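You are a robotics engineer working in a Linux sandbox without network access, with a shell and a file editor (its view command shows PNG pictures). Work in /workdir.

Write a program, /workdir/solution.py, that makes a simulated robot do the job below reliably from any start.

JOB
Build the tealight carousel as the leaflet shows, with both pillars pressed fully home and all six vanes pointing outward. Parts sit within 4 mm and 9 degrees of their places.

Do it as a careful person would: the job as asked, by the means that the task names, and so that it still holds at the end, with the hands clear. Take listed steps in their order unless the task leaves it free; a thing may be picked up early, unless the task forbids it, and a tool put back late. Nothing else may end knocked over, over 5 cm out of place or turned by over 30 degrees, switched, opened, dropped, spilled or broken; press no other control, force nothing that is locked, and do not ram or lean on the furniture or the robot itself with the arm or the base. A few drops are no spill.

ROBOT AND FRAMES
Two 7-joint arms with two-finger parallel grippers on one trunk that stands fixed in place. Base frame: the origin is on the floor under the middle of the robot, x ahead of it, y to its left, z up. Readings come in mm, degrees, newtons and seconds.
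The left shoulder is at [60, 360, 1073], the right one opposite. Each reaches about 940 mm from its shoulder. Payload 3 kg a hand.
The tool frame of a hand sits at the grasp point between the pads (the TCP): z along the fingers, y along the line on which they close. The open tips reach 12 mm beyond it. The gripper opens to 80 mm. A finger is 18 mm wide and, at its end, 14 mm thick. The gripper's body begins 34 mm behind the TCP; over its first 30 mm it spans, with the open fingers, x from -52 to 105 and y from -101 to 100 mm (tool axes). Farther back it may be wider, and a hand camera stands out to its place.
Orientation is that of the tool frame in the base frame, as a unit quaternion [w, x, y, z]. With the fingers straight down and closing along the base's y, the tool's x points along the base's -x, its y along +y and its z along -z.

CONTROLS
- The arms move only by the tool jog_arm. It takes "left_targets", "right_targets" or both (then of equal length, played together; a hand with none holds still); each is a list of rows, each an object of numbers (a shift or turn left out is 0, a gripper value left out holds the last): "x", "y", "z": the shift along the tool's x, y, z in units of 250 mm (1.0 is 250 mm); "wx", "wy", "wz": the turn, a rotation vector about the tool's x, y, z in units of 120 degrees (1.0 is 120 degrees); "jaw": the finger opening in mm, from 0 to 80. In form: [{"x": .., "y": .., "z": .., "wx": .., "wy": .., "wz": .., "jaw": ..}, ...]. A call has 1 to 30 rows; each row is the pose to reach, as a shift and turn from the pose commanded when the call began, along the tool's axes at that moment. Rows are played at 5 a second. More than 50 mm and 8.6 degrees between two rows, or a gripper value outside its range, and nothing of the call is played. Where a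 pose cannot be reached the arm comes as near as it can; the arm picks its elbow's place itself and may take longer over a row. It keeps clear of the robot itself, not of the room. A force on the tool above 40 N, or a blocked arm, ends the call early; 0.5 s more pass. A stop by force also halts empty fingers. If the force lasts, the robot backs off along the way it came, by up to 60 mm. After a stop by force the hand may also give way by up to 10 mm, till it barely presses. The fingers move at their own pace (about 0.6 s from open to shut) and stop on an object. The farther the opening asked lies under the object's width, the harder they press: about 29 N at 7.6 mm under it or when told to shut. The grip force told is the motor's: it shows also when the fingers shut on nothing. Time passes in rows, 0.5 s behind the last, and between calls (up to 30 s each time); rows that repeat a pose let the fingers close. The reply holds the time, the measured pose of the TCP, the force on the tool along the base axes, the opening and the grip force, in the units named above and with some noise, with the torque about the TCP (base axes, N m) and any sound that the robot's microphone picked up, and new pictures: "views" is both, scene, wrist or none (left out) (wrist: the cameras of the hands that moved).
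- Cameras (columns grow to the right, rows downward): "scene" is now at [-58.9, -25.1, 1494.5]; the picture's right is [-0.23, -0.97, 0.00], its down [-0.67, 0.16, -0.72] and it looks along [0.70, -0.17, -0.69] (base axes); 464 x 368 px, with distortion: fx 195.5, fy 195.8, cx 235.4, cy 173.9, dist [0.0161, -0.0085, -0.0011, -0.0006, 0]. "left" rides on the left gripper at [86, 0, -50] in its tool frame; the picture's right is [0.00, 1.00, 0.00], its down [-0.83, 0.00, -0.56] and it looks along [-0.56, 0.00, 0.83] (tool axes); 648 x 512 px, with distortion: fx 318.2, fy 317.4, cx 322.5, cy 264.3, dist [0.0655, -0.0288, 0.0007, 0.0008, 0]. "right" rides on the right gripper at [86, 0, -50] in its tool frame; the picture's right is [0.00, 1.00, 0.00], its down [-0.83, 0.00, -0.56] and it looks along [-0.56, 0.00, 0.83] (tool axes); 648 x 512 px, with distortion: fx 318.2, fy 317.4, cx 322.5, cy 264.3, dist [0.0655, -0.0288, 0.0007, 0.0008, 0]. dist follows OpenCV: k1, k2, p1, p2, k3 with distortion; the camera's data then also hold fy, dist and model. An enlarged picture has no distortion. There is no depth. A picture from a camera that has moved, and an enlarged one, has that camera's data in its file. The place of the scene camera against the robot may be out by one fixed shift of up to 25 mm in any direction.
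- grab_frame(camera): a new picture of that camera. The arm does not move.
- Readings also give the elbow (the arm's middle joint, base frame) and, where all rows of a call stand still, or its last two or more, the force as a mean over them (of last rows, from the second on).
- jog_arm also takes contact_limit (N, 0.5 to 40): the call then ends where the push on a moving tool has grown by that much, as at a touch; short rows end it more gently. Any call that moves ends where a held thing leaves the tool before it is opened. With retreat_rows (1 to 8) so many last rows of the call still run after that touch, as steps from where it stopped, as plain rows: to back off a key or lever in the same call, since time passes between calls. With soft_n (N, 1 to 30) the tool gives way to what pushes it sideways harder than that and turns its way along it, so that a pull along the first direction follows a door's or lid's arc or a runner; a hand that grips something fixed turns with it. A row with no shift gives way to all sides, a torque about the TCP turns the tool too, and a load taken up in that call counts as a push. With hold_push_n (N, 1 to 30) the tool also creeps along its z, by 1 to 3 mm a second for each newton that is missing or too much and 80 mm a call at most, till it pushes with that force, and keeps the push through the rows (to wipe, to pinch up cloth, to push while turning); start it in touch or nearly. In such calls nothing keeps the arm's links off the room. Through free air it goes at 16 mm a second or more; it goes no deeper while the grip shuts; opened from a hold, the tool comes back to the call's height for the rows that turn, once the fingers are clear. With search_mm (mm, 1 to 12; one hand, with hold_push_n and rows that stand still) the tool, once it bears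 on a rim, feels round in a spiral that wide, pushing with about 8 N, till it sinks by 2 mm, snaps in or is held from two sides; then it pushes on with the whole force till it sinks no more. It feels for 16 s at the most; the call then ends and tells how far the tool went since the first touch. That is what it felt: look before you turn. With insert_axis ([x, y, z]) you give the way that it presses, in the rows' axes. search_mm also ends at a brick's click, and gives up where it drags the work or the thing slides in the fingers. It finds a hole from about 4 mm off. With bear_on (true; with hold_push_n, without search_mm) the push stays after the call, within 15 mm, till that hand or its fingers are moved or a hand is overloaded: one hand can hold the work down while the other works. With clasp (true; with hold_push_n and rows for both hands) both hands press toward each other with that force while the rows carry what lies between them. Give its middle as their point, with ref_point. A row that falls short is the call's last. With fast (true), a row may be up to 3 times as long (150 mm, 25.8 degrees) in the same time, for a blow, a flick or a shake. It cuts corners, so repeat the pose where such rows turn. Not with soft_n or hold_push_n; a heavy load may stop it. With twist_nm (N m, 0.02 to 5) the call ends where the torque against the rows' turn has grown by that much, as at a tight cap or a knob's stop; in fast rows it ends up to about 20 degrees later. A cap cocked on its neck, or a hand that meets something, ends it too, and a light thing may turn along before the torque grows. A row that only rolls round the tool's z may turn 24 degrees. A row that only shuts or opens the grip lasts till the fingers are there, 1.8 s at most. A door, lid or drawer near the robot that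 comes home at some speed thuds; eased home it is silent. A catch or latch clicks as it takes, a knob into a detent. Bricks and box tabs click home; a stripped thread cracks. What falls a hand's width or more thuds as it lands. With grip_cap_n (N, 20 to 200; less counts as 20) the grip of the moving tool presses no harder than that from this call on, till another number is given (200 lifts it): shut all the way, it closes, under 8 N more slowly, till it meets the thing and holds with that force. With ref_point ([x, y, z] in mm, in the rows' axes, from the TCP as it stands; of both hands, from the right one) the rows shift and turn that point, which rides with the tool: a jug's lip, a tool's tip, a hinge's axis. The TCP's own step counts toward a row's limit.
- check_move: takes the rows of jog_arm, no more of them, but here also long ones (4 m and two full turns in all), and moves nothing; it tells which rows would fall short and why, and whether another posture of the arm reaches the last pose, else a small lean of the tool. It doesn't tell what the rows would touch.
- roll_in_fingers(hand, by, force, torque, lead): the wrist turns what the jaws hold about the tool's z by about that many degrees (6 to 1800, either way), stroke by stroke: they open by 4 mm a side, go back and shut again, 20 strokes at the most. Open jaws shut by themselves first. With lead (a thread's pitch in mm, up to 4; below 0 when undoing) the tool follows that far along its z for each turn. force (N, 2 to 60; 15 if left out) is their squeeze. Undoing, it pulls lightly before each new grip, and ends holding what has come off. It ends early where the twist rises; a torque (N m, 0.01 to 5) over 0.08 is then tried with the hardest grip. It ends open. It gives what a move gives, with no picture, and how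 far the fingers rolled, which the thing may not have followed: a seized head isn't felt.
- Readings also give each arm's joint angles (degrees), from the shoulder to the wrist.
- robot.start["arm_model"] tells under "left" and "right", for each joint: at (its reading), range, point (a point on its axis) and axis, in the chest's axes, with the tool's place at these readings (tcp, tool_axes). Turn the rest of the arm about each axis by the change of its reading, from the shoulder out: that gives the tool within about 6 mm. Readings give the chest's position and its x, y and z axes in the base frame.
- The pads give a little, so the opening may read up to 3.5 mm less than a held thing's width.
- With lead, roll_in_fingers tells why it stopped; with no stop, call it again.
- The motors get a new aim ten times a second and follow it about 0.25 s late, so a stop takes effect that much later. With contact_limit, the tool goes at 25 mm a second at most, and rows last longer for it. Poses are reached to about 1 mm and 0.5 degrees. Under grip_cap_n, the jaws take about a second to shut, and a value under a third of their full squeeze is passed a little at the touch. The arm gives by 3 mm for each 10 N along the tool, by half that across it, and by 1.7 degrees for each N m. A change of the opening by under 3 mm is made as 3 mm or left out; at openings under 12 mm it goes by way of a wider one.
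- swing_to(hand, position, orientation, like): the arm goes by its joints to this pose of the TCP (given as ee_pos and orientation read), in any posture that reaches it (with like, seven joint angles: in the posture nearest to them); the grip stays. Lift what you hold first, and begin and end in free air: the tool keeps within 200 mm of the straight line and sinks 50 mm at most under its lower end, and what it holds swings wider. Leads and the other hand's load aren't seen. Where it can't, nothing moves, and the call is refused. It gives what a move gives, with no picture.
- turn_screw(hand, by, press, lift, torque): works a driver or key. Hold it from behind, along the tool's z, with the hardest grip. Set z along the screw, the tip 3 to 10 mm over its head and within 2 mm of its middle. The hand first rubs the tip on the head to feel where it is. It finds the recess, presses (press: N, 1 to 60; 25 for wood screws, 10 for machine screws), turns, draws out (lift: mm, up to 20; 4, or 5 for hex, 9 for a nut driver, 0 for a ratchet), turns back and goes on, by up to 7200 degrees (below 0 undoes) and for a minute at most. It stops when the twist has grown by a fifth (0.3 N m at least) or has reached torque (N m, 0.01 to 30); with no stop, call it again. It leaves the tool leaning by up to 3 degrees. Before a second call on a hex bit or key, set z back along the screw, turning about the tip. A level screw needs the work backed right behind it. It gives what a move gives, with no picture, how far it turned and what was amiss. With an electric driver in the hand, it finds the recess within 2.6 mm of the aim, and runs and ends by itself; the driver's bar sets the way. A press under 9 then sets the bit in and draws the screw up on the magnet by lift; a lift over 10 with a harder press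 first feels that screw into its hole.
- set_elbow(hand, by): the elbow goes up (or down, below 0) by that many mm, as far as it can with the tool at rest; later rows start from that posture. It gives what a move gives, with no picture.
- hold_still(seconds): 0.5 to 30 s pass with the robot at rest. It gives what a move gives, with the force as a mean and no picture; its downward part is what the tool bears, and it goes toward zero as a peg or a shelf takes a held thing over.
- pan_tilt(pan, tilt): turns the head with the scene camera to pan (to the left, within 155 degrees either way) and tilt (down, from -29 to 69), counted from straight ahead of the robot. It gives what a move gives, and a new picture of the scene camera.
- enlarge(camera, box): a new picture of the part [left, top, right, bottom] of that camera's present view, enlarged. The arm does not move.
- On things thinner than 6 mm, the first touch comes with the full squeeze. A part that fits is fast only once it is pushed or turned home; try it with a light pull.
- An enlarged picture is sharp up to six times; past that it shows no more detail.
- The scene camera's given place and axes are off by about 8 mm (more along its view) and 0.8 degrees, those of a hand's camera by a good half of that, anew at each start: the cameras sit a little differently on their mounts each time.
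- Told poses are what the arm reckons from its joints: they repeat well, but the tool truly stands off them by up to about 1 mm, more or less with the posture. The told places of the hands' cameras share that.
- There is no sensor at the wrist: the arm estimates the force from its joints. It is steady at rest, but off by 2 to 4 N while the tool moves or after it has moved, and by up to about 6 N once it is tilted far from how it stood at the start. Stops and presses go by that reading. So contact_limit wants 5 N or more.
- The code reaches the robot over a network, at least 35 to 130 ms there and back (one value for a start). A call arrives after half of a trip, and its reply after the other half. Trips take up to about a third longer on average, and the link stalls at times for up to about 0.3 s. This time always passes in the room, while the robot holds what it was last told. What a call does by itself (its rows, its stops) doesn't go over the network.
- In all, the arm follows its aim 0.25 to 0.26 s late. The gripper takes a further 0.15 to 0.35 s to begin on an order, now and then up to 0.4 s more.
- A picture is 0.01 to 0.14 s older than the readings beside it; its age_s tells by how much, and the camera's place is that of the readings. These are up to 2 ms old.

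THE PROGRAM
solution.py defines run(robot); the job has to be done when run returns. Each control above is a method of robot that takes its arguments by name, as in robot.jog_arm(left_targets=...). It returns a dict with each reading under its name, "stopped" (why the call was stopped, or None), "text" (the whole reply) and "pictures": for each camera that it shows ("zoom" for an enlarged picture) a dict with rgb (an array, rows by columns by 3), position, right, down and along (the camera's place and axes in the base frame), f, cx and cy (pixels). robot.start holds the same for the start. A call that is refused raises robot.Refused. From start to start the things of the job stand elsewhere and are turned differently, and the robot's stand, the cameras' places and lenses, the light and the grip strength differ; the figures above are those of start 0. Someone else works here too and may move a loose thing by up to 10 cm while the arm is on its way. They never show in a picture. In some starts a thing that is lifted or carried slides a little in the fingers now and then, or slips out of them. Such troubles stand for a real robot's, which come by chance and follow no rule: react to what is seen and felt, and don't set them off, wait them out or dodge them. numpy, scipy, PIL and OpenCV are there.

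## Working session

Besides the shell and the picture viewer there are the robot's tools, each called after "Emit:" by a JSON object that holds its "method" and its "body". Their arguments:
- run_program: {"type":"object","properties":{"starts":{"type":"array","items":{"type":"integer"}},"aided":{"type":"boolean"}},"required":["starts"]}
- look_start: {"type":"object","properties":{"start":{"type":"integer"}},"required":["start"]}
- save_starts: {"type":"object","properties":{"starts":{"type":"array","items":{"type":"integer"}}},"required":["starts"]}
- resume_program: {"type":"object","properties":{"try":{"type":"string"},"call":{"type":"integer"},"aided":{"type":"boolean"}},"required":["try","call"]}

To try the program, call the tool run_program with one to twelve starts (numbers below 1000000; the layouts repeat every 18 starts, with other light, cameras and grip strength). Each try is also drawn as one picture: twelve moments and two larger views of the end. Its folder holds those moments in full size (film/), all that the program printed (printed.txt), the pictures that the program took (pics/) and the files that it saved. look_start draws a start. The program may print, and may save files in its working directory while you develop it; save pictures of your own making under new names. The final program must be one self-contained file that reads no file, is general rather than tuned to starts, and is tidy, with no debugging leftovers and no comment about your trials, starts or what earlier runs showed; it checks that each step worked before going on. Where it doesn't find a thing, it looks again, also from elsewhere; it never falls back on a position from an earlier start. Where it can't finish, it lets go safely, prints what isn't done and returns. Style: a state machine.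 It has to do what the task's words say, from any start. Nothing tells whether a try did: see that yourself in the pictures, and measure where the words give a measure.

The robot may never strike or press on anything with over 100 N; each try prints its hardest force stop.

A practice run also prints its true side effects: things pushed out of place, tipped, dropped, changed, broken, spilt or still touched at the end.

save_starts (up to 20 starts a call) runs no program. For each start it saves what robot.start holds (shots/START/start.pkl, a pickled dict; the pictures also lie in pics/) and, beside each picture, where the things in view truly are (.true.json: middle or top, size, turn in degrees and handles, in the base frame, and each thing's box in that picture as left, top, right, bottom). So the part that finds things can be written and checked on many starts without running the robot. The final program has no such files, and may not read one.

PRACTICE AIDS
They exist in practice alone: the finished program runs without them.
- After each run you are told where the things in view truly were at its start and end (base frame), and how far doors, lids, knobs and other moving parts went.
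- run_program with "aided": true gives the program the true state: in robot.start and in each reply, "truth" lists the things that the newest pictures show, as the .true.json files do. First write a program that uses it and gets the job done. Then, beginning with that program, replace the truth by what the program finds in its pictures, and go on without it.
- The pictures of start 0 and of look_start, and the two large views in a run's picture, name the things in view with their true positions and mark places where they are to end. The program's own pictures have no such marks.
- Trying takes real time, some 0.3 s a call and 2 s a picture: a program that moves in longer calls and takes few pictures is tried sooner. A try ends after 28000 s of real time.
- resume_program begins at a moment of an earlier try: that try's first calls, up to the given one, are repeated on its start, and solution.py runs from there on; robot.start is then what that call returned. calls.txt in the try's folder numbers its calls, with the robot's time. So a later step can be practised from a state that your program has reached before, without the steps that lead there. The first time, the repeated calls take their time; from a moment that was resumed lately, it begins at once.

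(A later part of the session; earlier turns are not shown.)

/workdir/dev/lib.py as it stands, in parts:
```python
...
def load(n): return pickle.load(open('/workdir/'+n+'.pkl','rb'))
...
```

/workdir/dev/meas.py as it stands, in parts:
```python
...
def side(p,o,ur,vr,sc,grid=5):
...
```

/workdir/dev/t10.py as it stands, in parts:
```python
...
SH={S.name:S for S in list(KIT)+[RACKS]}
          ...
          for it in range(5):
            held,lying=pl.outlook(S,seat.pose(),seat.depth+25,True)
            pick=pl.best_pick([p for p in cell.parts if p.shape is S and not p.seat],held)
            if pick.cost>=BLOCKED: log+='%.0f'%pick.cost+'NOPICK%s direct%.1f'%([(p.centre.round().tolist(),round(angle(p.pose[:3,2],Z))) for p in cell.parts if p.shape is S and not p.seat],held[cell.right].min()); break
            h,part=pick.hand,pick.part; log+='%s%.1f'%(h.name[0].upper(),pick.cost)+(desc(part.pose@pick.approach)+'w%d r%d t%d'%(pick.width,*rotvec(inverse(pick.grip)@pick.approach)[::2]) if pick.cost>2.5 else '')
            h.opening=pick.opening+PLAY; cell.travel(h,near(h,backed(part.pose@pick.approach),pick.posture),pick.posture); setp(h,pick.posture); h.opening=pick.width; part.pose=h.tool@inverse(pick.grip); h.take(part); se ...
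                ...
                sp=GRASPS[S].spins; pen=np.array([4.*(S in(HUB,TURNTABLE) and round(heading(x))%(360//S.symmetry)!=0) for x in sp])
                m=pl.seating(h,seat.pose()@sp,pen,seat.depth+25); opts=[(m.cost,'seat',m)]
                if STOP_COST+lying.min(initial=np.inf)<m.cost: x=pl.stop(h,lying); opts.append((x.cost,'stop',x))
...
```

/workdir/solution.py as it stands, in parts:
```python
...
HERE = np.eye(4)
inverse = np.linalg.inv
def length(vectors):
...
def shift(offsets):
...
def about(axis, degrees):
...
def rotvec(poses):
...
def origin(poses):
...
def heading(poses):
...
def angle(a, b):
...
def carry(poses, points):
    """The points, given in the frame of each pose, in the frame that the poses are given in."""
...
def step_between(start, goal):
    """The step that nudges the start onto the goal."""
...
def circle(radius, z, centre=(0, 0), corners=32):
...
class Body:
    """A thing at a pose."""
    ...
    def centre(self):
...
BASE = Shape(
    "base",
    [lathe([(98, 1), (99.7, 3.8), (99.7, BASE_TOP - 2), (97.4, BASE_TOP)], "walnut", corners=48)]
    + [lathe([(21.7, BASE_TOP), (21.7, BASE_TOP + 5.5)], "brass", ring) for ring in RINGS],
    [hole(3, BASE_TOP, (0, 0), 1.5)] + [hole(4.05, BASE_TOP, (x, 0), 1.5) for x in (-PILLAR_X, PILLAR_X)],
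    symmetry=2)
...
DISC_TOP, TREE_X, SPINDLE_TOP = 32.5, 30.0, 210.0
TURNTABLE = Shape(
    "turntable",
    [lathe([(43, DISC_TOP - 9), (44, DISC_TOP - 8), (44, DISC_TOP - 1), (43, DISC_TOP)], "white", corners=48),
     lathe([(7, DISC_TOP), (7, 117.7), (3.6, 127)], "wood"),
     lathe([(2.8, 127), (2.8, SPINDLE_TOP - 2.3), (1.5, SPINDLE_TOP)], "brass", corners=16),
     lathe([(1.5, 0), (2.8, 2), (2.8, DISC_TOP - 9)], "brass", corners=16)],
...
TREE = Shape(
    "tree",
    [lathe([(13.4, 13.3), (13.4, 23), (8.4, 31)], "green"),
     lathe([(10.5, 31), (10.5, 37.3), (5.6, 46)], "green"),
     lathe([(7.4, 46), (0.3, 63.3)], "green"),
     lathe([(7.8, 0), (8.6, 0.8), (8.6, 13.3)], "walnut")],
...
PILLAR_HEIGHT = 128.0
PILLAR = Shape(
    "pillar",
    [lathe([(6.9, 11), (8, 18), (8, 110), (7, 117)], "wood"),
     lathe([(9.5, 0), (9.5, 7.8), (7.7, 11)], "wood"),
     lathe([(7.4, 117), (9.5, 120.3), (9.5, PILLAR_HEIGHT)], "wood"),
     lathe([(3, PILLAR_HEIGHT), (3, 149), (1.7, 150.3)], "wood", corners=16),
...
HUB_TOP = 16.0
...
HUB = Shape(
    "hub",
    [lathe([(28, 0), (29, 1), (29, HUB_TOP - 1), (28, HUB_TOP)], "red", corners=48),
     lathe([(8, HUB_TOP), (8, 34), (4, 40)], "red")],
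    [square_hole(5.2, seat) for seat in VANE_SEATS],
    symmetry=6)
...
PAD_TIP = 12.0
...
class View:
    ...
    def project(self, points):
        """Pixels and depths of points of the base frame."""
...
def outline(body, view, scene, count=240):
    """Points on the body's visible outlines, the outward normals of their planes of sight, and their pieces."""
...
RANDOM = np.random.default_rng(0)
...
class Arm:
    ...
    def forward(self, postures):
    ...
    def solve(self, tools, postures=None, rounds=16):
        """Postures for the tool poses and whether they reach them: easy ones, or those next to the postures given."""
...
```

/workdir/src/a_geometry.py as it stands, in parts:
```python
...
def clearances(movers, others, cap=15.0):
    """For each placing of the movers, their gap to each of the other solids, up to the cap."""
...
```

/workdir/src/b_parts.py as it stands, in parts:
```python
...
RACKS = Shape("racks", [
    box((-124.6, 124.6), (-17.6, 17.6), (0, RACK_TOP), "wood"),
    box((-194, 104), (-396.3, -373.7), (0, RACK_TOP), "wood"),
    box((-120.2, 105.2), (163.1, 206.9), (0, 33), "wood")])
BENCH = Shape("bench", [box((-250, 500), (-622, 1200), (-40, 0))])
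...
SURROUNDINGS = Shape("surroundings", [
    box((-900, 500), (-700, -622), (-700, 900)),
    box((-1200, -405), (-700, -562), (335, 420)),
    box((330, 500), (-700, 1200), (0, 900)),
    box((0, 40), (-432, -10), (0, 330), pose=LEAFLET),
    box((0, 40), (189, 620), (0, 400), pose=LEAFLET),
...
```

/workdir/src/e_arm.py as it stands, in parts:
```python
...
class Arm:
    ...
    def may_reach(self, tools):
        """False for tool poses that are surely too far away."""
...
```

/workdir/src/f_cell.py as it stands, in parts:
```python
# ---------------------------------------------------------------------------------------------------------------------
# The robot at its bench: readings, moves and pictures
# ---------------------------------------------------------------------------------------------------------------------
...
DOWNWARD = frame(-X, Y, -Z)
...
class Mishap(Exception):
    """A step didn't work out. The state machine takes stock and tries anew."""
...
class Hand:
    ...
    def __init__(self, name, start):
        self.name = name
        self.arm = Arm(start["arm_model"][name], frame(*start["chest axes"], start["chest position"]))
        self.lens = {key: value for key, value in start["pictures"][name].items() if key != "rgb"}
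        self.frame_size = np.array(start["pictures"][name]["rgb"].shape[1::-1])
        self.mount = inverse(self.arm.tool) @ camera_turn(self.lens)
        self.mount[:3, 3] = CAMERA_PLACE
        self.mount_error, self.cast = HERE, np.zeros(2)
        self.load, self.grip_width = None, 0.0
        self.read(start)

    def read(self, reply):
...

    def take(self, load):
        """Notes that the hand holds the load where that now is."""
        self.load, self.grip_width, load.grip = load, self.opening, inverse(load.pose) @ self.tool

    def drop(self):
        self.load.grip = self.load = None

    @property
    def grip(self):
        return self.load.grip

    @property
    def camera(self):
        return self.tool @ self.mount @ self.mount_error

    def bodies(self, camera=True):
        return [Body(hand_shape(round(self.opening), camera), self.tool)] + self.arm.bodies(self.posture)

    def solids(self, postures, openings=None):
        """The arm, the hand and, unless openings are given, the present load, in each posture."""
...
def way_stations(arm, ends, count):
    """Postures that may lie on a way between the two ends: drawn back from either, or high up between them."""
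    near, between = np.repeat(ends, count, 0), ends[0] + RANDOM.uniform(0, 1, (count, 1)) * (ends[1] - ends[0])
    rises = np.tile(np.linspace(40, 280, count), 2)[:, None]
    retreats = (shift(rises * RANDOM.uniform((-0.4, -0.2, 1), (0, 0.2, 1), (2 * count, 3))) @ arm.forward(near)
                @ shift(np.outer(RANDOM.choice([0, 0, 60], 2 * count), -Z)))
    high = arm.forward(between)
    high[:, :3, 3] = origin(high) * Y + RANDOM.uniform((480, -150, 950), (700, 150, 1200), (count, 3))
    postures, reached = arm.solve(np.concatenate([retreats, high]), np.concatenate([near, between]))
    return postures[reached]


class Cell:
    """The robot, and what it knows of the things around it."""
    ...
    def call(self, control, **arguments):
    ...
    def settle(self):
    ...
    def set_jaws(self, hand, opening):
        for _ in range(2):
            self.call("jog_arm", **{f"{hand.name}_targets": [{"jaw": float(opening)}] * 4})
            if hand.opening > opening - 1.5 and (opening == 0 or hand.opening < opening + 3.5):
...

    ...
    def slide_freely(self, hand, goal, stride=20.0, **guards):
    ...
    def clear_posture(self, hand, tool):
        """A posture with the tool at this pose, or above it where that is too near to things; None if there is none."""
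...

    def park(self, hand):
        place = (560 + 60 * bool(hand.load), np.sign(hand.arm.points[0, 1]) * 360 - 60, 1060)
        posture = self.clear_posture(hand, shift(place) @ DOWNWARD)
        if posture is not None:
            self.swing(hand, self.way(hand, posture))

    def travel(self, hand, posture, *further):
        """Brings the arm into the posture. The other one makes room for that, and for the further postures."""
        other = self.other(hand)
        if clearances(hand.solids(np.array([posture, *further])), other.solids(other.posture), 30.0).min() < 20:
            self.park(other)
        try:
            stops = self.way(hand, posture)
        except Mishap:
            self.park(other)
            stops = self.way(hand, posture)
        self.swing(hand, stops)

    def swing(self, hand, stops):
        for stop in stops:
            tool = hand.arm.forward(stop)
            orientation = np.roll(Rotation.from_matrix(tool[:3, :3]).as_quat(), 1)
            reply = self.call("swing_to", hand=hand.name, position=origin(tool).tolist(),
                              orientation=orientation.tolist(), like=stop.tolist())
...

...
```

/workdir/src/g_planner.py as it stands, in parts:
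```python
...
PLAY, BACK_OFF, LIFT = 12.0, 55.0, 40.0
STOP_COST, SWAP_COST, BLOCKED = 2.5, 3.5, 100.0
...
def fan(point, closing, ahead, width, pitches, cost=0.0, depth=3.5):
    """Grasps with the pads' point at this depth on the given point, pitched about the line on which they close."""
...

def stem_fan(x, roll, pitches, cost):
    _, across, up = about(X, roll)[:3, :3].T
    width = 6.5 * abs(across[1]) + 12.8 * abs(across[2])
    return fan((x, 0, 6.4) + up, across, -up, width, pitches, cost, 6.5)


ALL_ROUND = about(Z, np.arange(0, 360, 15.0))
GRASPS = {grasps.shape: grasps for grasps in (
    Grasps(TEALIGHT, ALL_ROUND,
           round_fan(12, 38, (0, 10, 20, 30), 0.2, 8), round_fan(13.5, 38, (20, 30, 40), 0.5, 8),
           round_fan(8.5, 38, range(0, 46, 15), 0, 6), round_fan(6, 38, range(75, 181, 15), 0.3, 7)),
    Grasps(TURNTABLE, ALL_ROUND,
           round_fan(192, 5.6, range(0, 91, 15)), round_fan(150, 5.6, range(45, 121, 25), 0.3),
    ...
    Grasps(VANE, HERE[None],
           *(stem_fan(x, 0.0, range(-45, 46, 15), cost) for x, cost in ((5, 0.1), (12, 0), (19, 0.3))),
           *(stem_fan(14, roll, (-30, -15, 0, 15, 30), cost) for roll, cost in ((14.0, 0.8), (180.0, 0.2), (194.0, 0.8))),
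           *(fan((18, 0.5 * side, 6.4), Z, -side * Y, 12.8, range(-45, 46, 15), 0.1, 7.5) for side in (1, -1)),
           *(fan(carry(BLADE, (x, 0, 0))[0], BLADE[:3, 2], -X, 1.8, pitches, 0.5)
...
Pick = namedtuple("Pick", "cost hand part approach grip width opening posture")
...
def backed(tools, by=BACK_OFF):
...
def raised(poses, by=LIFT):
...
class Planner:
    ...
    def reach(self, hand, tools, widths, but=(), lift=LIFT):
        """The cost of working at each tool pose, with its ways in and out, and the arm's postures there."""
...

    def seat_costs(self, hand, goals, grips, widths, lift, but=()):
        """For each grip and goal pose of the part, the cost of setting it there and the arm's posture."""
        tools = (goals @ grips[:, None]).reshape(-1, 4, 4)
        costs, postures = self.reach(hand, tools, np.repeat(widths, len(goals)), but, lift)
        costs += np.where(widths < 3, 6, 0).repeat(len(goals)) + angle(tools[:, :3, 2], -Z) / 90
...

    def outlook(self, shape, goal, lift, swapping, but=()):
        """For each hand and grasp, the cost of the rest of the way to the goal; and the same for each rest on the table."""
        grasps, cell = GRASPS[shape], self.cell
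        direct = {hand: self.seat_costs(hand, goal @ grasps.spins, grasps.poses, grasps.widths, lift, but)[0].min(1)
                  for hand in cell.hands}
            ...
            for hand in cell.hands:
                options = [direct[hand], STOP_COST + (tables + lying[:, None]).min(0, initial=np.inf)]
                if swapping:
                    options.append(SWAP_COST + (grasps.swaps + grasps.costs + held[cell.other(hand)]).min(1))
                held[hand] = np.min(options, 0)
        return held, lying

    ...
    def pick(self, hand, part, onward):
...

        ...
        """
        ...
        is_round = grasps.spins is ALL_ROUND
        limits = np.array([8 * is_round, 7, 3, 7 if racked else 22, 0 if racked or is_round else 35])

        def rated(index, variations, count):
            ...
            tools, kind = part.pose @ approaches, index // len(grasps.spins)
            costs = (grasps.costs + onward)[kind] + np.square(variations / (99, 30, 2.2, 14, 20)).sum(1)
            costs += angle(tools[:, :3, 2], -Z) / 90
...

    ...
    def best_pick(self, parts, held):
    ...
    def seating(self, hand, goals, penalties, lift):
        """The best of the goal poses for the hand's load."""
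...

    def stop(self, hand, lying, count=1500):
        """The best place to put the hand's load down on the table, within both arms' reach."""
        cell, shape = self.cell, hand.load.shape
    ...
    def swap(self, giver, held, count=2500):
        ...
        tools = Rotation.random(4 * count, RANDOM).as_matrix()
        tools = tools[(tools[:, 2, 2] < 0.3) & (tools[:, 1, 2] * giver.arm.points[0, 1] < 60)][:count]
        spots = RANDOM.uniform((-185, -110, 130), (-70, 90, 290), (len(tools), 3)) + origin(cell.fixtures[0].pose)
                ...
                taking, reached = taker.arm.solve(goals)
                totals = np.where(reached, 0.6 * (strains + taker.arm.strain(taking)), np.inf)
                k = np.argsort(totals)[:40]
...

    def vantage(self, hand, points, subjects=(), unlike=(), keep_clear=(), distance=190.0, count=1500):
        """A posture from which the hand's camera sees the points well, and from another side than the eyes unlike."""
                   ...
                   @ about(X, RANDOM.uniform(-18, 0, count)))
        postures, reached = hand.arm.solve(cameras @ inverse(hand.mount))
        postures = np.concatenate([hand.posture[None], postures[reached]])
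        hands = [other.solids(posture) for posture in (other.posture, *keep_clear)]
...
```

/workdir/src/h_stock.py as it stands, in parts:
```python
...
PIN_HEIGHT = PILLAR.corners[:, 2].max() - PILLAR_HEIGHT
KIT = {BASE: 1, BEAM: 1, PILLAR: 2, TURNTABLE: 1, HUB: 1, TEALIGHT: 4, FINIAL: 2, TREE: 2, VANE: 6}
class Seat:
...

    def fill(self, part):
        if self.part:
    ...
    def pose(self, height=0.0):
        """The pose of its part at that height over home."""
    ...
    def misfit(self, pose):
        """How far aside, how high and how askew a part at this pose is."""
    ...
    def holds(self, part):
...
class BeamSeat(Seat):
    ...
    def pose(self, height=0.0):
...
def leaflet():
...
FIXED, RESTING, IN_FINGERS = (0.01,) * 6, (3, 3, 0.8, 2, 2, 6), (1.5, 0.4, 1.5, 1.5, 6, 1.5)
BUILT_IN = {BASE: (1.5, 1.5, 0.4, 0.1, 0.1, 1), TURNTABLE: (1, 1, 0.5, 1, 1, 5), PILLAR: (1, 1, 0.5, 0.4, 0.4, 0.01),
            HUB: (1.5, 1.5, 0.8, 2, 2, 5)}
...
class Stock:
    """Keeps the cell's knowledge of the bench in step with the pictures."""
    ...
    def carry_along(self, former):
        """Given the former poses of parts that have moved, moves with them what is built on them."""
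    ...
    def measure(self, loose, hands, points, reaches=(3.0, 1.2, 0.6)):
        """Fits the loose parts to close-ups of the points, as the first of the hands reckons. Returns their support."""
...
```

```bash
cd /workdir; python3 - <<'EOF'
def sub(path, old, new, count=1):
    t=open(path).read()
    assert t.count(old)>=1, (path, old)
    open(path,'w').write(t.replace(old,new,count))
c='src/f_cell.py'
t=open(c).read()
a=t.index('    def park(self'); b=t.index('    def swing(')
t=t[:a]+'''    def park(self, hand):
        posture = self.clear_posture(hand, shift((610 if hand.load else 540, hand.side * 440, 1060)) @ DOWNWARD)
        if posture is not None:
            self.swing(hand, self.way(hand, posture))

    def travel(self, hand, posture, *further):
        """Brings the arm into the posture. The other one, if empty, makes room for that and for the further postures."""
        other = self.other(hand)
        gap = clearances(hand.solids(np.array([posture, *further])), other.solids(other.posture), 30.0).min()
        if gap < 25 and not other.load:
            self.park(other)
        elif gap < 0:
            raise Mishap(f"the {other.name} hand is in the way")
        try:
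            stops = self.way(hand, posture)
        except Mishap:
            if other.load:
                raise
            self.park(other)
            stops = self.way(hand, posture)
        self.swing(hand, stops)

'''+t[b:]
open(c,'w').write(t)
sub(c,"        self.lens = {","        self.side = np.sign(self.arm.points[0, 1])\n        self.lens = {")
sub(c,"RANDOM.uniform((-0.4, -0.2, 1), (0, 0.2, 1), (2 * count, 3)))","RANDOM.uniform((-0.4, -0.2, 1), (0, 0.2, 1), (2 * count, 3))\n                      - np.outer(RANDOM.choice([0, 0, 70], 2 * count), X))")
g='src/g_planner.py'
sub(g,"(tools[:, 1, 2] * giver.arm.points[0, 1] < 60)","(tools[:, 1, 2] * giver.side < 0)")
sub(g,"                totals = np.where(reached, 0.6","                reached &= goals[:, 1, 2] * taker.side < 0\n                totals = np.where(reached, 0.6")
sub(g,"        postures, reached = hand.arm.solve(cameras @ inverse(hand.mount))\n","        tools = cameras @ inverse(hand.mount)\n        tools = tools[hand.arm.may_reach(tools) & ((tools[:, 1, 3] - centre[1]) * hand.side > 50)]\n        postures, reached = hand.arm.solve(tools)\n")
sub(g,"count=1500):\n        \"\"\"A posture from","count=4000):\n        \"\"\"A posture from")
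sub(g,"           *(stem_fan(14, roll, (-30, -15, 0, 15, 30), cost) for roll, cost in ((14.0, 0.8), (180.0, 0.2), (194.0, 0.8))),\n","           stem_fan(14, -1, (-30, -15, 0, 15, 30), 0.2),\n")
sub(g,"stem_fan(x, 0.0, range","stem_fan(x, 1, range")
sub(g,'''def stem_fan(x, roll, pitches, cost):
    _, across, up = about(X, roll)[:3, :3].T
    width = 6.5 * abs(across[1]) + 12.8 * abs(across[2])
    return fan((x, 0, 6.4) + up, across, -up, width, pitches, cost, 6.5)
''','''def stem_fan(x, up, pitches, cost):
    return fan((x, 0, 6.4 + up), Y, -up * Z, 6.5, pitches, cost, 6.5)
''')
sub(g,"7 if racked else 22,","14 if racked else 22,")
sub(g,"(99, 30, 2.2, 14, 20)","(99, 30, 2.2, 8 if racked else 14, 20)")
EOF
cat > src/i_machine.py <<'EOF'
# ---------------------------------------------------------------------------------------------------------------------
# The state machine
# ---------------------------------------------------------------------------------------------------------------------

HOVER, NEAR = 25.0, 4.0
TOUCH, PRESS = 8.0, 30.0
MOST_PICKS, MOST_MISHAPS = 10, 25
# Where the parts that spin freely are taken to turn them: height and width.
SPIN_GRIPS = {TURNTABLE: (SPINDLE_TOP - 6, 5.6), HUB: (HUB_TOP + 25, 16.0)}


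def around(point, radius):
    return point + radius * np.concatenate([np.eye(3), -np.eye(3)])


class Builder:
    """Each state is a method that does one step, checks it and returns the next state."""

    def __init__(self, robot):
        self.cell = Cell(robot)
        self.seats = leaflet()
        self.stock, self.planner = Stock(self.cell, self.seats), Planner(self.cell)
        self.seat = self.hand = self.plan = self.outlook = None
        self.picks, self.spins, self.mishaps, self.inspected = {}, {}, 0, False

    def run(self):
        state = self.survey
        while state:
            try:
                state = state()
            except Mishap as mishap:
                print(f"While in state '{state.__name__}': {mishap}.")
                self.mishaps += 1
                state = self.recover if self.mishaps < MOST_MISHAPS else self.finish

    # States

    def survey(self):
        self.stock.survey()
        if not self.seats[0].part:
            raise Mishap("the base is not in sight")
        self.inspected = True
        return self.choose

    def choose(self):
        """Settles on the next step of the leaflet."""
        cell = self.cell
        carriers = [hand for hand in cell.hands if hand.load]
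        seat = self.seat = self.next_seat()
        if carriers:
            self.hand = carriers[0]
            return self.route
        if seat is None:
            return self.survey if not self.inspected else self.spin if self.spin_needed() else self.finish
        if seat.part:
            return self.press
        if self.spin_needed():
            return self.spin
        self.picks[seat] = self.picks.get(seat, 0) + 1
        if self.picks[seat] > MOST_PICKS:
            return self.finish
        parts = [part for part in cell.parts if part.shape is seat.shape and not part.seat]
        if not parts:
            raise Mishap(f"no {seat.shape.name} is in sight")
        self.outlook = self.planner.outlook(seat.shape, seat.pose(), seat.depth + HOVER)
        self.plan = self.planner.best_pick(parts, self.outlook[0])
        if self.plan.cost >= BLOCKED:
            raise Mishap(f"there is no way to get at a {seat.shape.name}")
        return self.approach

    def approach(self):
        """Brings the open hand before the part, and looks whether that lies as it was thought to."""
        cell, pick = self.cell, self.plan
        hand, part, expected = pick.hand, pick.part, pick.part.pose
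        cell.set_jaws(hand, pick.opening + PLAY)
        self.go_near(hand, backed(part.pose @ pick.approach), pick.posture)
        support = self.stock.measure({part: RESTING}, [hand], around(part.centre, part.shape.radius + 5), (5.0, 2.0, 0.8))
        if support[part] < 0.4:
            raise Mishap(f"the {part.shape.name} is not where it was")
        self.hand, self.inspected = hand, False
        return self.choose if length(step_between(expected @ pick.approach, part.pose @ pick.approach)) > 6 else self.grasp

    def grasp(self):
        cell, pick, hand, part = self.cell, self.plan, self.hand, self.plan.part
        self.planner.failures.append(part.pose @ pick.approach)
        self.close_on(hand, part, pick.approach, pick.width)
        part.pose = hand.tool @ inverse(pick.grip)
        hand.take(part)
        cell.slide_freely(hand, raised(hand.tool), 8.0)
        self.look_at_load(hand)
        self.planner.failures.pop()
        return self.route

    def route(self):
        """Chooses for the load between its seat, a stop on the table and the other hand."""
        planner, hand, seat = self.planner, self.hand, self.seat
        shape, other = hand.load.shape, self.cell.other(hand)
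        if seat is None or seat.shape is not shape or seat.part:
            options = [(planner.stop(hand, np.zeros(len(shape.usual))), self.put_down)]
        else:
            held, lying = self.outlook
            spins = GRASPS[shape].spins
            needs_spin = (shape in SPIN_GRIPS) * (heading(spins).round() % (360 / max(shape.symmetry, 1)) != 0)
            options = [(planner.seating(hand, seat.pose() @ spins, 3.0 * needs_spin, seat.depth + HOVER), self.insert)]
            if STOP_COST + lying.min(initial=np.inf) < options[0][0].cost:
                options.append((planner.stop(hand, lying), self.put_down))
            if SWAP_COST + held[other].min() < min(plan.cost for plan, _ in options):
                options.append((planner.swap(hand, held), self.hand_over))
        self.plan, state = min(options, key=lambda option: option[0].cost)
        if self.plan.cost >= BLOCKED:
            raise Mishap(f"there is no way on for the {shape.name}")
        return state

    def put_down(self):
        hand, move = self.hand, self.plan
        self.go_near(hand, raised(move.pose) @ hand.grip, move.posture)
        self.look_at_load(hand)
        self.cell.slide(hand, raised(move.pose, -0.3) @ hand.grip, 4.0, contact_limit=TOUCH)
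        self.let_go(hand)
        return self.choose

    def hand_over(self):
        cell, swap, giver, part = self.cell, self.plan, self.hand, self.hand.load
        taker = cell.other(giver)
        cell.set_jaws(taker, swap.width + PLAY)
        cell.travel(giver, swap.giver)
        cell.travel(taker, swap.taker)
        support = self.stock.measure({part: (2, 2, 2, 2, 6, 2)}, [taker, giver], around(part.centre, part.shape.radius + 5))
        if support[part] < 0.3:
            raise Mishap(f"the {part.shape.name} can't be made out between the hands")
        self.close_on(taker, part, swap.grip, swap.width)
        giver.drop()
        taker.take(part)
        self.hand = taker
        self.open_and_leave(giver)
        self.look_at_load(taker)
        cell.park(giver)
        return self.route

    def insert(self):
        """Lines the load up over each gate of its seat and lowers it through, feeling for anything in the way."""
        cell, hand, seat, move = self.cell, self.hand, self.seat, self.plan
        spin = inverse(seat.pose()) @ move.pose

        def tool_at(height):
            return seat.pose(height) @ spin @ hand.grip

        def left_to_go():
            return seat.misfit(hand.load.pose)[1]

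        self.go_near(hand, tool_at(seat.depth + HOVER), move.posture)
        self.post_observer(hand, move.posture)
        self.measure_seat(hand.load, seat.depth + HOVER / 2)
        for gate, goal in zip(seat.gates, [gate + NEAR for gate in seat.gates[1:]] + [-0.8]):
            for _ in range(4):
                for _ in range(3):
                    cell.slide_freely(hand, tool_at(gate + NEAR), 5.0, contact_limit=2 * TOUCH)
                    self.measure_seat(hand.load, gate)
                    if length(step_between(seat.pose(gate + NEAR) @ spin, hand.load.pose) * (1, 1, 0, 0.4, 0.4, 0.2)) < 0.7:
                        break
                if goal > 0:
                    cell.slide(hand, tool_at(gate - 8), 2.0, contact_limit=TOUCH)
                if goal < 0 or left_to_go() < gate - 6:
                    cell.slide(hand, tool_at(goal), 2.0, contact_limit=TOUCH * (2 if seat.shape is PILLAR else 1))
                if left_to_go() < max(goal, 0) + (seat.depth / 2 if seat.shape is PILLAR else 1.5):
                    break
            else:
                cell.slide(hand, tool_at(seat.depth + HOVER))
                raise Mishap(f"the {seat.shape.name} won't go in")
        return self.release

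    def release(self):
        cell, hand, seat, part = self.cell, self.hand, self.seat, self.hand.load
        self.let_go(hand)
        self.measure_seat(part, 0.0)
        if not seat.holds(part):
            raise Mishap(f"the {seat.shape.name} doesn't sit right")
        seat.fill(part)
        return self.choose

    def press(self):
        """Presses the pillar home with a fingertip on its pin."""
        cell, seat = self.cell, self.seat
        self.picks[seat] = self.picks.get(seat, 0) + 1
        if self.picks[seat] > MOST_PICKS:
            return self.finish
        pick = self.planner.poke(seat.part, (PILLAR_HEIGHT + PIN_HEIGHT) * Z)
        if pick.cost >= BLOCKED:
            raise Mishap("there is no way to get at the top of the pillar")
        hand = self.hand = pick.hand
        cell.set_jaws(hand, 0)
        self.go_near(hand, backed(seat.part.pose @ pick.approach), pick.posture)
        cell.slide_freely(hand, backed(seat.part.pose @ pick.approach, 3.0), 8.0, contact_limit=TOUCH)
        before = hand.force
        cell.call("jog_arm", **{f"{hand.name}_targets": [{}] * 20}, hold_push_n=PRESS)
        pushed = (hand.force - before)[2]
        cell.slide(hand, backed(hand.tool))
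        self.post_observer(hand, hand.posture)
        self.measure_seat(seat.part, 0.0)
        seat.pressed = seat.misfit(seat.part.pose)[1] < 0.8
        self.inspected = False
        return self.choose

    def spin(self):
        """Turns the turntable or the hub on its axis."""
        cell, (seat, degrees) = self.cell, self.spin_needed()
        part, self.spins[seat] = seat.part, self.spins.get(seat, 0) + 1
        degrees, pick = min(((way, self.planner.spin(part, *SPIN_GRIPS[part.shape], way))
                             for way in {degrees, degrees - 360 * np.sign(degrees) * (abs(degrees) > 120)}),
                            key=lambda option: option[1].cost)
        if pick.cost >= BLOCKED:
            raise Mishap(f"there is no way to turn the {part.shape.name}")
        hand = self.hand = pick.hand
        cell.set_jaws(hand, pick.width + PLAY)
        self.go_near(hand, backed(part.pose @ pick.grip), pick.posture)
        points = around(carry(part.pose, HUB_TOP * Z)[0], 50)
        self.stock.measure({part: BUILT_IN[part.shape]}, [hand], np.vstack([points, origin(part.pose @ pick.grip)]))
        self.close_on(hand, part, pick.grip, pick.width)
        start, tool = part.pose, hand.tool
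        for share in (0.5, 1):
            cell.slide_freely(hand, tool @ about(Z, -share * degrees))
        part.pose = start @ about(Z, degrees)
        self.stock.carry_along({part: start})
        self.open_and_leave(hand)
        self.stock.measure({part: BUILT_IN[part.shape]}, [hand], points)
        self.inspected = False
        return self.choose

    def recover(self):
        """Gets the hands out of whatever they were in the middle of."""
        for hand in self.cell.hands:
            if hand.load:
                self.look_at_load(hand)
            else:
                self.open_and_leave(hand)
        return self.survey

    def finish(self):
        for hand in self.cell.hands:
            try:
                if hand.load:
                    self.hand, self.plan = hand, self.planner.stop(hand, np.zeros(len(hand.load.shape.usual)))
                    if self.plan.cost < BLOCKED:
                        self.put_down()
                self.cell.park(hand)
            except Mishap as mishap:
                print(f"While clearing the hands: {mishap}.")
        missing = [seat.shape.name for seat in self.seats if not seat.done]
        print("Not in place: " + ", ".join(missing) + "." if missing else "The carousel is built.")

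    # What the states share

    def next_seat(self):
        """The first open seat of the leaflet; of the two for the trees, the one that is nearer."""
        seats = [seat for seat in self.seats if not seat.done]
        if seats and seats[0].shape is TREE:
            return min((seat for seat in seats if seat.shape is TREE), key=lambda seat: seat.pose()[0, 3])
        return seats[0] if seats else None

    def spin_needed(self):
        """The seat whose part has to be turned before the next step, and by how much.

        A tree's hole has to face the robot. Before the hub goes on and at the end, the leaflet's picture counts.
        """
        shape = self.seat.shape if self.seat else None
        if shape in (TREE, HUB, None):
            seat = self.seat.parent if shape else self.seats[-1].parent
            degrees = heading(inverse(seat.part.pose) @ seat.pose()) + np.arange(0, 360, 90 if shape is TREE else 360 / seat.shape.symmetry)
            degrees = (degrees + 180) % 360 - 180
            costs = (seat.part.pose @ about(Z, degrees) @ self.seat.place)[:, 0, 3] if shape is TREE else np.abs(degrees)
            if abs(degrees[costs.argmin()]) > (15 if shape is TREE else 3) and self.spins.get(seat, 0) < 4:
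                return seat, degrees[costs.argmin()]
        return None

    def go_near(self, hand, tool, posture):
        """Brings the tool to a pose near the one that it has in the posture."""
        self.cell.travel(hand, hand.arm.solve(tool[None], posture[None])[0][0], posture)

    def close_on(self, hand, part, approach, width):
        self.cell.slide_freely(hand, part.pose @ approach, 5.0, contact_limit=TOUCH)
        self.cell.set_jaws(hand, 0)
        if not width - 4.5 < hand.opening < width + 3:
            raise Mishap(f"the {hand.name} fingers stand at {hand.opening:.1f} mm, not on the {part.shape.name}")

    def let_go(self, hand):
        hand.drop()
        self.open_and_leave(hand)

    def open_and_leave(self, hand):
        self.cell.set_jaws(hand, min(hand.opening + PLAY, 80))
        self.cell.slide(hand, backed(hand.tool), 8.0)

    def look_at_load(self, hand):
        part = hand.load
        if self.stock.measure({part: IN_FINGERS}, [hand], around(part.centre, part.shape.radius + 5))[part] < 0.3:
            raise Mishap(f"the {part.shape.name} doesn't lie in the fingers as it should")

    def post_observer(self, hand, posture):
        """Brings the other hand's camera to where it sees the seat from the side."""
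        seat, observer = self.seat, self.cell.other(hand)
        points = np.concatenate([carry(seat.pose(gate), [(0, 0, 2), (0, 0, HOVER)]) for gate in seat.gates])
        leaving = hand.arm.solve(backed(hand.arm.forward(posture))[None], posture[None])[0][0]
        subjects = [guide.part for guide in seat.guides] + [seat.part]
        self.cell.travel(observer, self.planner.vantage(observer, points, subjects, [origin(hand.camera)], [posture, leaving]))

    def measure_seat(self, part, height):
        """Measures the part against what bears it, with both cameras."""
        seat, hand = self.seat, self.hand
        loose = {guide.part: BUILT_IN[guide.shape] for guide in seat.guides}
        loose[part] = IN_FINGERS if hand.load else (1.5, 1.5, 1.5, 3, 3, 3)
        points = np.vstack([around(origin(seat.pose(height)), 45), carry(part.pose, part.shape.corners[::5])])
        support = self.stock.measure(loose, [hand, self.cell.other(hand)], points)
        for body in loose:
            if support[body] < 0.3:
                raise Mishap(f"the {body.shape.name} is not where it should be")


def run(robot):
    Builder(robot).run()
EOF
python3 - <<'EOF'
def sub(path, old, new, count=1):
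    t=open(path).read()
    assert t.count(old)>=1, (path, old)
    open(path,'w').write(t.replace(old,new,count))
g='/workdir/src/g_planner.py'
sub(g,"def outlook(self, shape, goal, lift, swapping, but=()):","def outlook(self, shape, goal, lift):")
sub(g,"grasps.poses, grasps.widths, lift, but)[0]","grasps.poses, grasps.widths, lift)[0]")
sub(g,"def seat_costs(self, hand, goals, grips, widths, lift, but=()):","def seat_costs(self, hand, goals, grips, widths, lift):")
sub(g,"len(goals)), but, lift)","len(goals)), lift=lift)")
sub(g,'''                options = [direct[hand], STOP_COST + (tables + lying[:, None]).min(0, initial=np.inf)]
                if swapping:
                    options.append(SWAP_COST + (grasps.swaps + grasps.costs + held[cell.other(hand)]).min(1))
                held[hand] = np.min(options, 0)
''','''                held[hand] = np.min([direct[hand], STOP_COST + (tables + lying[:, None]).min(0, initial=np.inf),
                                     SWAP_COST + (grasps.swaps + grasps.costs + held[cell.other(hand)]).min(1)], 0)
''')
sub(g,'''    def vantage(self''','''    def poke(self, part, point):
        """The best way to set one tip of the shut fingers on this point of the part, from above."""
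        grips, picks = shift(point) @ ALL_ROUND @ DOWNWARD @ shift((0, -4.5, -PAD_TIP)), []
        for hand in self.cell.hands:
            costs, postures = self.reach(hand, part.pose @ grips, np.full(len(grips), -PLAY), [part])
            best = costs.argmin()
            picks.append(Pick(costs[best], hand, part, grips[best], grips[best], 0, 0, postures[best]))
        return min(picks, key=lambda pick: pick.cost)

    def vantage(self''')
h='/workdir/src/h_stock.py'
sub(h,'''    def fill(self, part):''','''    @property
    def done(self):
        return self.part is not None and (self.pressed or self.shape is not PILLAR)

    def fill(self, part):''')
sub('/workdir/dev/t10.py',"seat.depth+25,True)","seat.depth+25)")
EOF
cat > dev/hook.py <<'EOF'
# ---- dev hook: log, overlays, checkpoints ----
import pickle, time, os, base64
np.set_printoptions(precision=1, suppress=True, linewidth=220)
class DEV: calls = 0; n = 0; t = 0; b = None; stop = None; resume = None; pics = True; t0 = time.time(); cpu = 0
def f1(v): return '[' + ' '.join('%.1f' % x for x in np.ravel(v)) + ']'
def log(*a): print('%3d %4.0fs' % (DEV.calls, DEV.t), *a)
class Proxy:
    def __init__(s, r): s._r = r; s.start = r.start; s.Refused = r.Refused
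    def __getattr__(s, name):
        def f(**k):
            DEV.calls += 1; rep = getattr(s._r, name)(**k); DEV.t = rep.get('t', DEV.t)
            if rep.get('stopped'): log('   STOP', name, rep['stopped'][:150])
            DEV.last = rep
            return rep
        return f
_fit = fit
def fit(loose, views, scene, reaches=(3.0, 1.2, 0.6), drift=None, mounts=False):
    before = {b: b.pose for b in loose}; piv = {b: b.pivot for b in loose}
    out = _fit(loose, views, scene, reaches, drift, mounts)
    if drift and DEV.b:
        DEV.n += 1; s = DEV.b.seat; txt = []
        for b in loose:
            txt.append('%s %.2f %s' % (b.shape.name[:4], out[0][b], f1(step_between(HERE, inverse(piv[b]) @ b.pose @ inverse(before[b]) @ piv[b]))))
            if s and b.shape is s.shape and length(origin(b.pose) - origin(s.pose())) < 120: txt[-1] += ' misfit ' + f1(s.misfit(b.pose))
        log('   m%03d' % DEV.n, ' | '.join(txt), 'drift', f1(step_between(views[-1].pose, views[-1].fitted)[:3]) if len(views) > 1 else '')
        ims = []
        for v in views:
            keep, v.pose = v.pose, v.fitted; im = np.clip(v.rgb[..., ::-1] * 1.2, 0, 255).astype('u1').copy()
            for b in loose:
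                pts = outline(b, v, scene, 300)[0]
                if len(pts):
                    for x, y in v.project(carry(b.pose, pts))[0]: cv2.circle(im, (int(x * 16), int(y * 16)), 9, (255, 255, 0), -1, cv2.LINE_AA, 4)
            v.pose = keep; im = im[::-1, ::-1].copy(); cv2.putText(im, 'm%d %s' % (DEV.n, v.hand), (4, 18), 0, 0.6, (0, 255, 255), 1); ims.append(cv2.resize(im, (648, 512)))
        cv2.imwrite('m%03d.jpg' % DEV.n, np.hstack(ims), [1, 88])
        if DEV.pics:
            pickle.dump(dict(loose=[(b.shape.name, before[b], b.grip, loose[b], b.pose) for b in loose], scene=[(b.shape.name, b.pose) for b in scene if b not in loose], reaches=reaches, drift=drift,
                views=[dict(jpg=cv2.imencode('.webp', v.rgb.astype('u1'), [cv2.IMWRITE_WEBP_QUALITY, 97])[1], f=v.focal, cx=v.middle[0], cy=v.middle[1], pose=v.pose, hand=v.hand, cast=v.cast) for v in views],
                hands=[(h.name, h.tool, h.opening) for h in DEV.b.cell.hands]), open('m%03d.pkl' % DEV.n, 'wb'))
    return out
_slide = Cell.slide
def slide(self, hand, goal, stride=20.0, **g):
    f0 = hand.force; r = _slide(self, hand, goal, stride, **g); e = step_between(goal, hand.tool)
    if r or length(e) > 1.0 or length(hand.force - f0) > 5 or stride <= 2: log('   slide', hand.name, 'off', f1(e), 'F', f1(f0), f1(hand.force))
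    return r
Cell.slide = slide
def snapshot(b):
    c = b.cell
    return dict(start=DEV.start, hands=[(h.mount_error, h.cast) for h in c.hands], anchor=c.fixtures[0].pose, parts=[(p.shape.name, p.pose) for p in c.parts],
                seats=[(c.parts.index(s.part) if s.part else None, s.pressed) for s in b.seats], calls=DEV.calls, n=DEV.n)
def wrap(name):
    f = getattr(Builder, name)
    def g(self):
        c = self.cell; DEV.b = self; extra = ''
        if name == 'choose' and not any(h.load for h in c.hands):
            pickle.dump(snapshot(self), open('cp%03d.pkl' % DEV.calls, 'wb'))
            if DEV.stop and DEV.stop(self): log('dev stop'); return None
        p = self.plan
        if name == 'approach':
            tool = p.part.pose @ p.approach
            extra = '%s %s cost %.1f at %s tilt %.0f w %.1f skew %s part tilt %.0f' % (p.hand.name, p.part.shape.name, p.cost, f1(origin(tool)), angle(tool[:3, 2], -Z), p.width, f1(rotvec(inverse(p.grip) @ p.approach)), angle(p.part.pose[:3, 2], Z))
        if name in ('insert', 'put_down', 'hand_over'): extra = '%s cost %.1f opening %.1f' % (self.hand.name, p.cost, self.hand.opening)
        if name not in ('choose', 'route', 'grasp', 'release'): log(name.upper(), extra)
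        r = f(self)
        if name == 'survey': log('   parts', len(c.parts), 'seated', sum(s.part is not None for s in self.seats), 'top %.1f' % c.top, f1(origin(c.fixtures[0].pose)))
        if name == 'finish':
            for q in c.parts: log('  ', q.shape.name, f1(q.centre), 'tilt %.1f yaw %.1f' % (angle(q.pose[:3, 2], Z), heading(q.pose))) if not q.seat or q.shape in (BASE, TURNTABLE, HUB) else 0
        return r
    g.__name__ = name; setattr(Builder, name, g)
for _n in 'survey choose approach grasp route put_down hand_over insert release press spin recover finish'.split(): wrap(_n)
def run(robot):
    robot = Proxy(robot); cp = DEV.resume and pickle.loads(base64.b64decode(DEV.resume))
    if cp: robot.start = cp['start']
    DEV.start = {k: v for k, v in robot.start.items() if k not in ('pictures', 'text')}
    DEV.start['pictures'] = {k: dict(p, rgb=np.zeros(p['rgb'].shape[:2] + (0,), 'u1')) for k, p in robot.start['pictures'].items()}
    b = Builder(robot)
    if cp:
        c = b.cell; DEV.calls, DEV.n = cp['calls'], cp['n']; SH = {S.name: S for S in KIT}
        for h, (m, k) in zip(c.hands, cp['hands']): h.mount_error, h.cast = m, k
        c.fixtures = [Body(S, cp['anchor']) for S in (RACKS, BENCH, SURROUNDINGS)]; c.top = cp['anchor'][2, 3]; c.parts = [Body(SH[n], p) for n, p in cp['parts']]
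        for s, (i, pr) in zip(b.seats, cp['seats']): s.fill(None if i is None else c.parts[i]); s.pressed = pr
        c.settle(); b.stock.surveys = 1; real = b.survey
        def first(): b.survey = real; return b.choose
        b.survey = first
    if 'prepare' in globals(): prepare(b)
    b.run(); log('end; real %.0f s, cpu %.0f s, mishaps %d' % (time.time() - DEV.t0, time.process_time(), b.mishaps))
EOF
cat > build.py <<'EOF'
"""build.py [final] [cp=path] [stop=expr] [extra.py]"""
import glob,sys,base64
t='\n\n'.join(open(f).read() for f in sorted(glob.glob('/workdir/src/*.py')))
if 'final' not in sys.argv:
    t+='\n\n'+open('/workdir/dev/hook.py').read()
    for a in sys.argv[1:]:
        if a.startswith('cp='): t+='\nDEV.resume=%r\n'%base64.b64encode(open(a[3:],'rb').read())
        elif a.startswith('stop='): t+='\nDEV.stop=lambda b: %s\n'%a[5:]
        else: t+='\n'+open(a).read()
open('/workdir/solution.py','w').write(t); compile(t,'solution.py','exec')
print(t.count('\n'),'lines')
EOF
python3 build.py 'stop=b.mishaps>=1 or b.seats[7].part'; python3 -c "import solution"
```

```text
2142 lines
```

Emit:
{"method": "run_program", "body": {"starts": [2]}}

```text
start 2: the program ran to its end; ended at 321 s after 209 calls; force stops 0; side effects: none; picture: runs/012_start2/film.png
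truly, at the start (base frame, mm): carousel base middle [818.0, -261.0, 755.0], turned 83.0 degrees; scented tealight middle [648.0, -100.0, 748.0], turned 48.0 degrees; scented tealight middle [705.0, 44.0, 748.0], turned -167.0 degrees; scented tealight middle [637.0, 114.0, 748.0], turned -112.0 degrees; scented tealight middle [573.0, -88.0, 748.0], turned 51.0 degrees; finial middle [658.0, -348.0, 753.0], turned 1.0 degrees; fir tree middle [775.0, -93.0, 772.0], turned -16.0 degrees; finial middle [563.0, -227.0, 753.0], turned -26.0 degrees; fir tree middle [841.0, 38.0, 772.0], turned -147.0 degrees; turntable middle [863.0, -131.0, 833.0], turned -169.0 degrees; cross beam middle [616.0, -236.0, 745.0], turned -99.0 degrees; rotor hub middle [621.0, 7.0, 760.0], turned -87.0 degrees; vane middle [581.0, -344.0, 750.0], turned 62.0 degrees; vane middle [672.0, -453.0, 764.0], turned -90.0 degrees; vane middle [724.0, -453.0, 764.0], turned -90.0 degrees; vane middle [776.0, -453.0, 764.0], turned -90.0 degrees
truly, at the end (base frame, mm): carousel base middle [818.0, -261.0, 755.0], turned 83.0 degrees; scented tealight middle [884.0, -229.0, 772.0], turned -39.0 degrees; scented tealight middle [753.0, -293.0, 772.0], turned -57.0 degrees; scented tealight middle [873.0, -308.0, 772.0], turned -147.0 degrees; scented tealight middle [762.0, -213.0, 772.0], turned 31.0 degrees; finial middle [658.0, -348.0, 753.0], turned 1.0 degrees; fir tree middle [775.0, -93.0, 772.0], turned -16.0 degrees; finial middle [563.0, -227.0, 753.0], turned -26.0 degrees; fir tree middle [841.0, 38.0, 772.0], turned -147.0 degrees; turntable middle [818.0, -261.0, 849.0], turned -98.0 degrees; cross beam middle [616.0, -236.0, 745.0], turned -99.0 degrees; rotor hub middle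 [621.0, 7.0, 760.0], turned -87.0 degrees; vane middle [581.0, -344.0, 750.0], turned 62.0 degrees; vane middle [672.0, -453.0, 764.0], turned -90.0 degrees; vane middle [724.0, -453.0, 764.0], turned -90.0 degrees; vane middle [776.0, -453.0, 764.0], turned -90.0 degrees
.1] | teal 0.59 [-0.2 0.0 -0.2 -0.1 0.5 0.1] misfit [0.3 9.9 0.8] drift [0.1 0.2 -0.3]
114  190s    slide right off [0.3 0.2 2.0 0.1 -0.4 0.1] F [0.9 -0.8 3.1] [2.1 0.0 5.9]
119  196s    m017 base 0.91 [0.4 0.0 0.2 0.0 -0.0 0.1] | teal 0.81 [0.3 0.3 0.3 0.2 0.3 -0.1] misfit [0.6 1.3 0.2] drift [0.3 0.6 -0.1]
119  196s APPROACH right tealight cost 0.6 at [573.0 -87.7 760.8] tilt 2 w 38.0 skew [0.0 0.0 -0.0] part tilt 2
125  204s    m018 teal 0.98 [-0.4 0.4 1.1 -0.7 1.5 -0.0] drift 
128  212s    slide right off [0.1 1.4 0.2 -0.0 0.0 -0.0] F [0.5 -0.9 1.4] [0.5 -0.3 -1.6]
130  213s    m019 teal 0.93 [0.1 0.2 -0.2 0.0 0.4 -0.0] drift 
130  213s INSERT right cost 0.3 opening 35.9
135  218s    m020 base 0.90 [-0.2 -0.1 -0.2 -0.0 -0.0 0.1] | teal 0.70 [-0.2 0.0 0.2 -0.0 -0.2 -0.1] misfit [0.5 30.2 0.2] drift [0.1 0.4 -0.1]
139  221s    m021 base 0.93 [-0.3 0.2 -0.1 -0.0 -0.0 -0.2] | teal 0.71 [-0.1 -0.0 0.1 -0.0 -0.1 -0.1] misfit [0.8 10.1 0.2] drift [-0.0 0.6 -0.2]
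143  224s    m022 base 0.94 [0.3 -0.1 -0.0 0.0 -0.0 -0.0] | teal 0.71 [-0.1 0.0 0.1 -0.0 -0.0 -0.1] misfit [0.5 9.1 0.3] drift [0.2 0.6 -0.2]
144  226s    slide right off [-0.0 -0.2 2.0 -0.0 0.0 -0.1] F [0.7 0.8 2.4] [0.2 -0.1 4.9]
149  231s    m023 base 0.95 [-0.2 0.1 0.0 0.0 0.0 0.1] | teal 0.93 [-0.6 0.5 0.1 0.2 -0.2 -0.1] misfit [0.5 1.3 0.2] drift [0.0 0.6 -0.1]
149  231s APPROACH right turntable cost 0.6 at [859.5 -174.0 911.4] tilt 29 w 5.6 skew [0.0 0.0 0.0] part tilt 29
155  241s    m024 turn 0.93 [0.4 0.8 -0.0 -0.1 0.2 -0.0] drift 
160  249s    m025 turn 0.94 [0.1 -0.0 0.1 0.1 0.2 -0.3] drift 
160  249s INSERT right cost 0.1 opening 5.4
While in state 'insert': swing_to was refused: it found no way there; nothing moved.
161  249s RECOVER 
165  254s    m026 turn 0.96 [0.1 -0.0 0.0 0.1 -0.0 -0.2] drift 
165  254s SURVEY 
193  296s    parts 20 seated 5 top 740.2 [794.5 -25.1 740.2]
193  296s INSERT right cost 0.1 opening 5.4
199  308s    m027 base 0.79 [-0.0 0.3 0.1 -0.0 0.0 -0.1] | turn 0.98 [0.8 0.0 0.0 -0.1 -0.2 -0.2] misfit [1.0 45.9 0.3] drift [-0.4 0.3 -0.3]
203  311s    m028 base 0.81 [-0.1 0.2 0.1 0.0 0.0 0.0] | turn 0.97 [0.7 -0.0 -0.1 -0.0 -0.2 -0.1] misfit [0.6 25.6 0.3] drift [-0.5 0.5 -0.3]
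204  316s    slide right off [0.7 0.2 1.7 -0.1 -0.1 0.2] F [1.3 -0.5 1.1] [0.8 -0.1 3.6]
209  321s    m029 base 0.83 [0.1 -0.1 0.1 0.0 0.0 -0.0] | turn 0.96 [-0.8 -0.2 -0.1 0.1 0.1 -0.5] misfit [0.3 0.7 0.1] drift [-0.5 0.4 -0.2]
209  321s dev stop
209  321s end; real 227 s, cpu 66 s, mishaps 1
```

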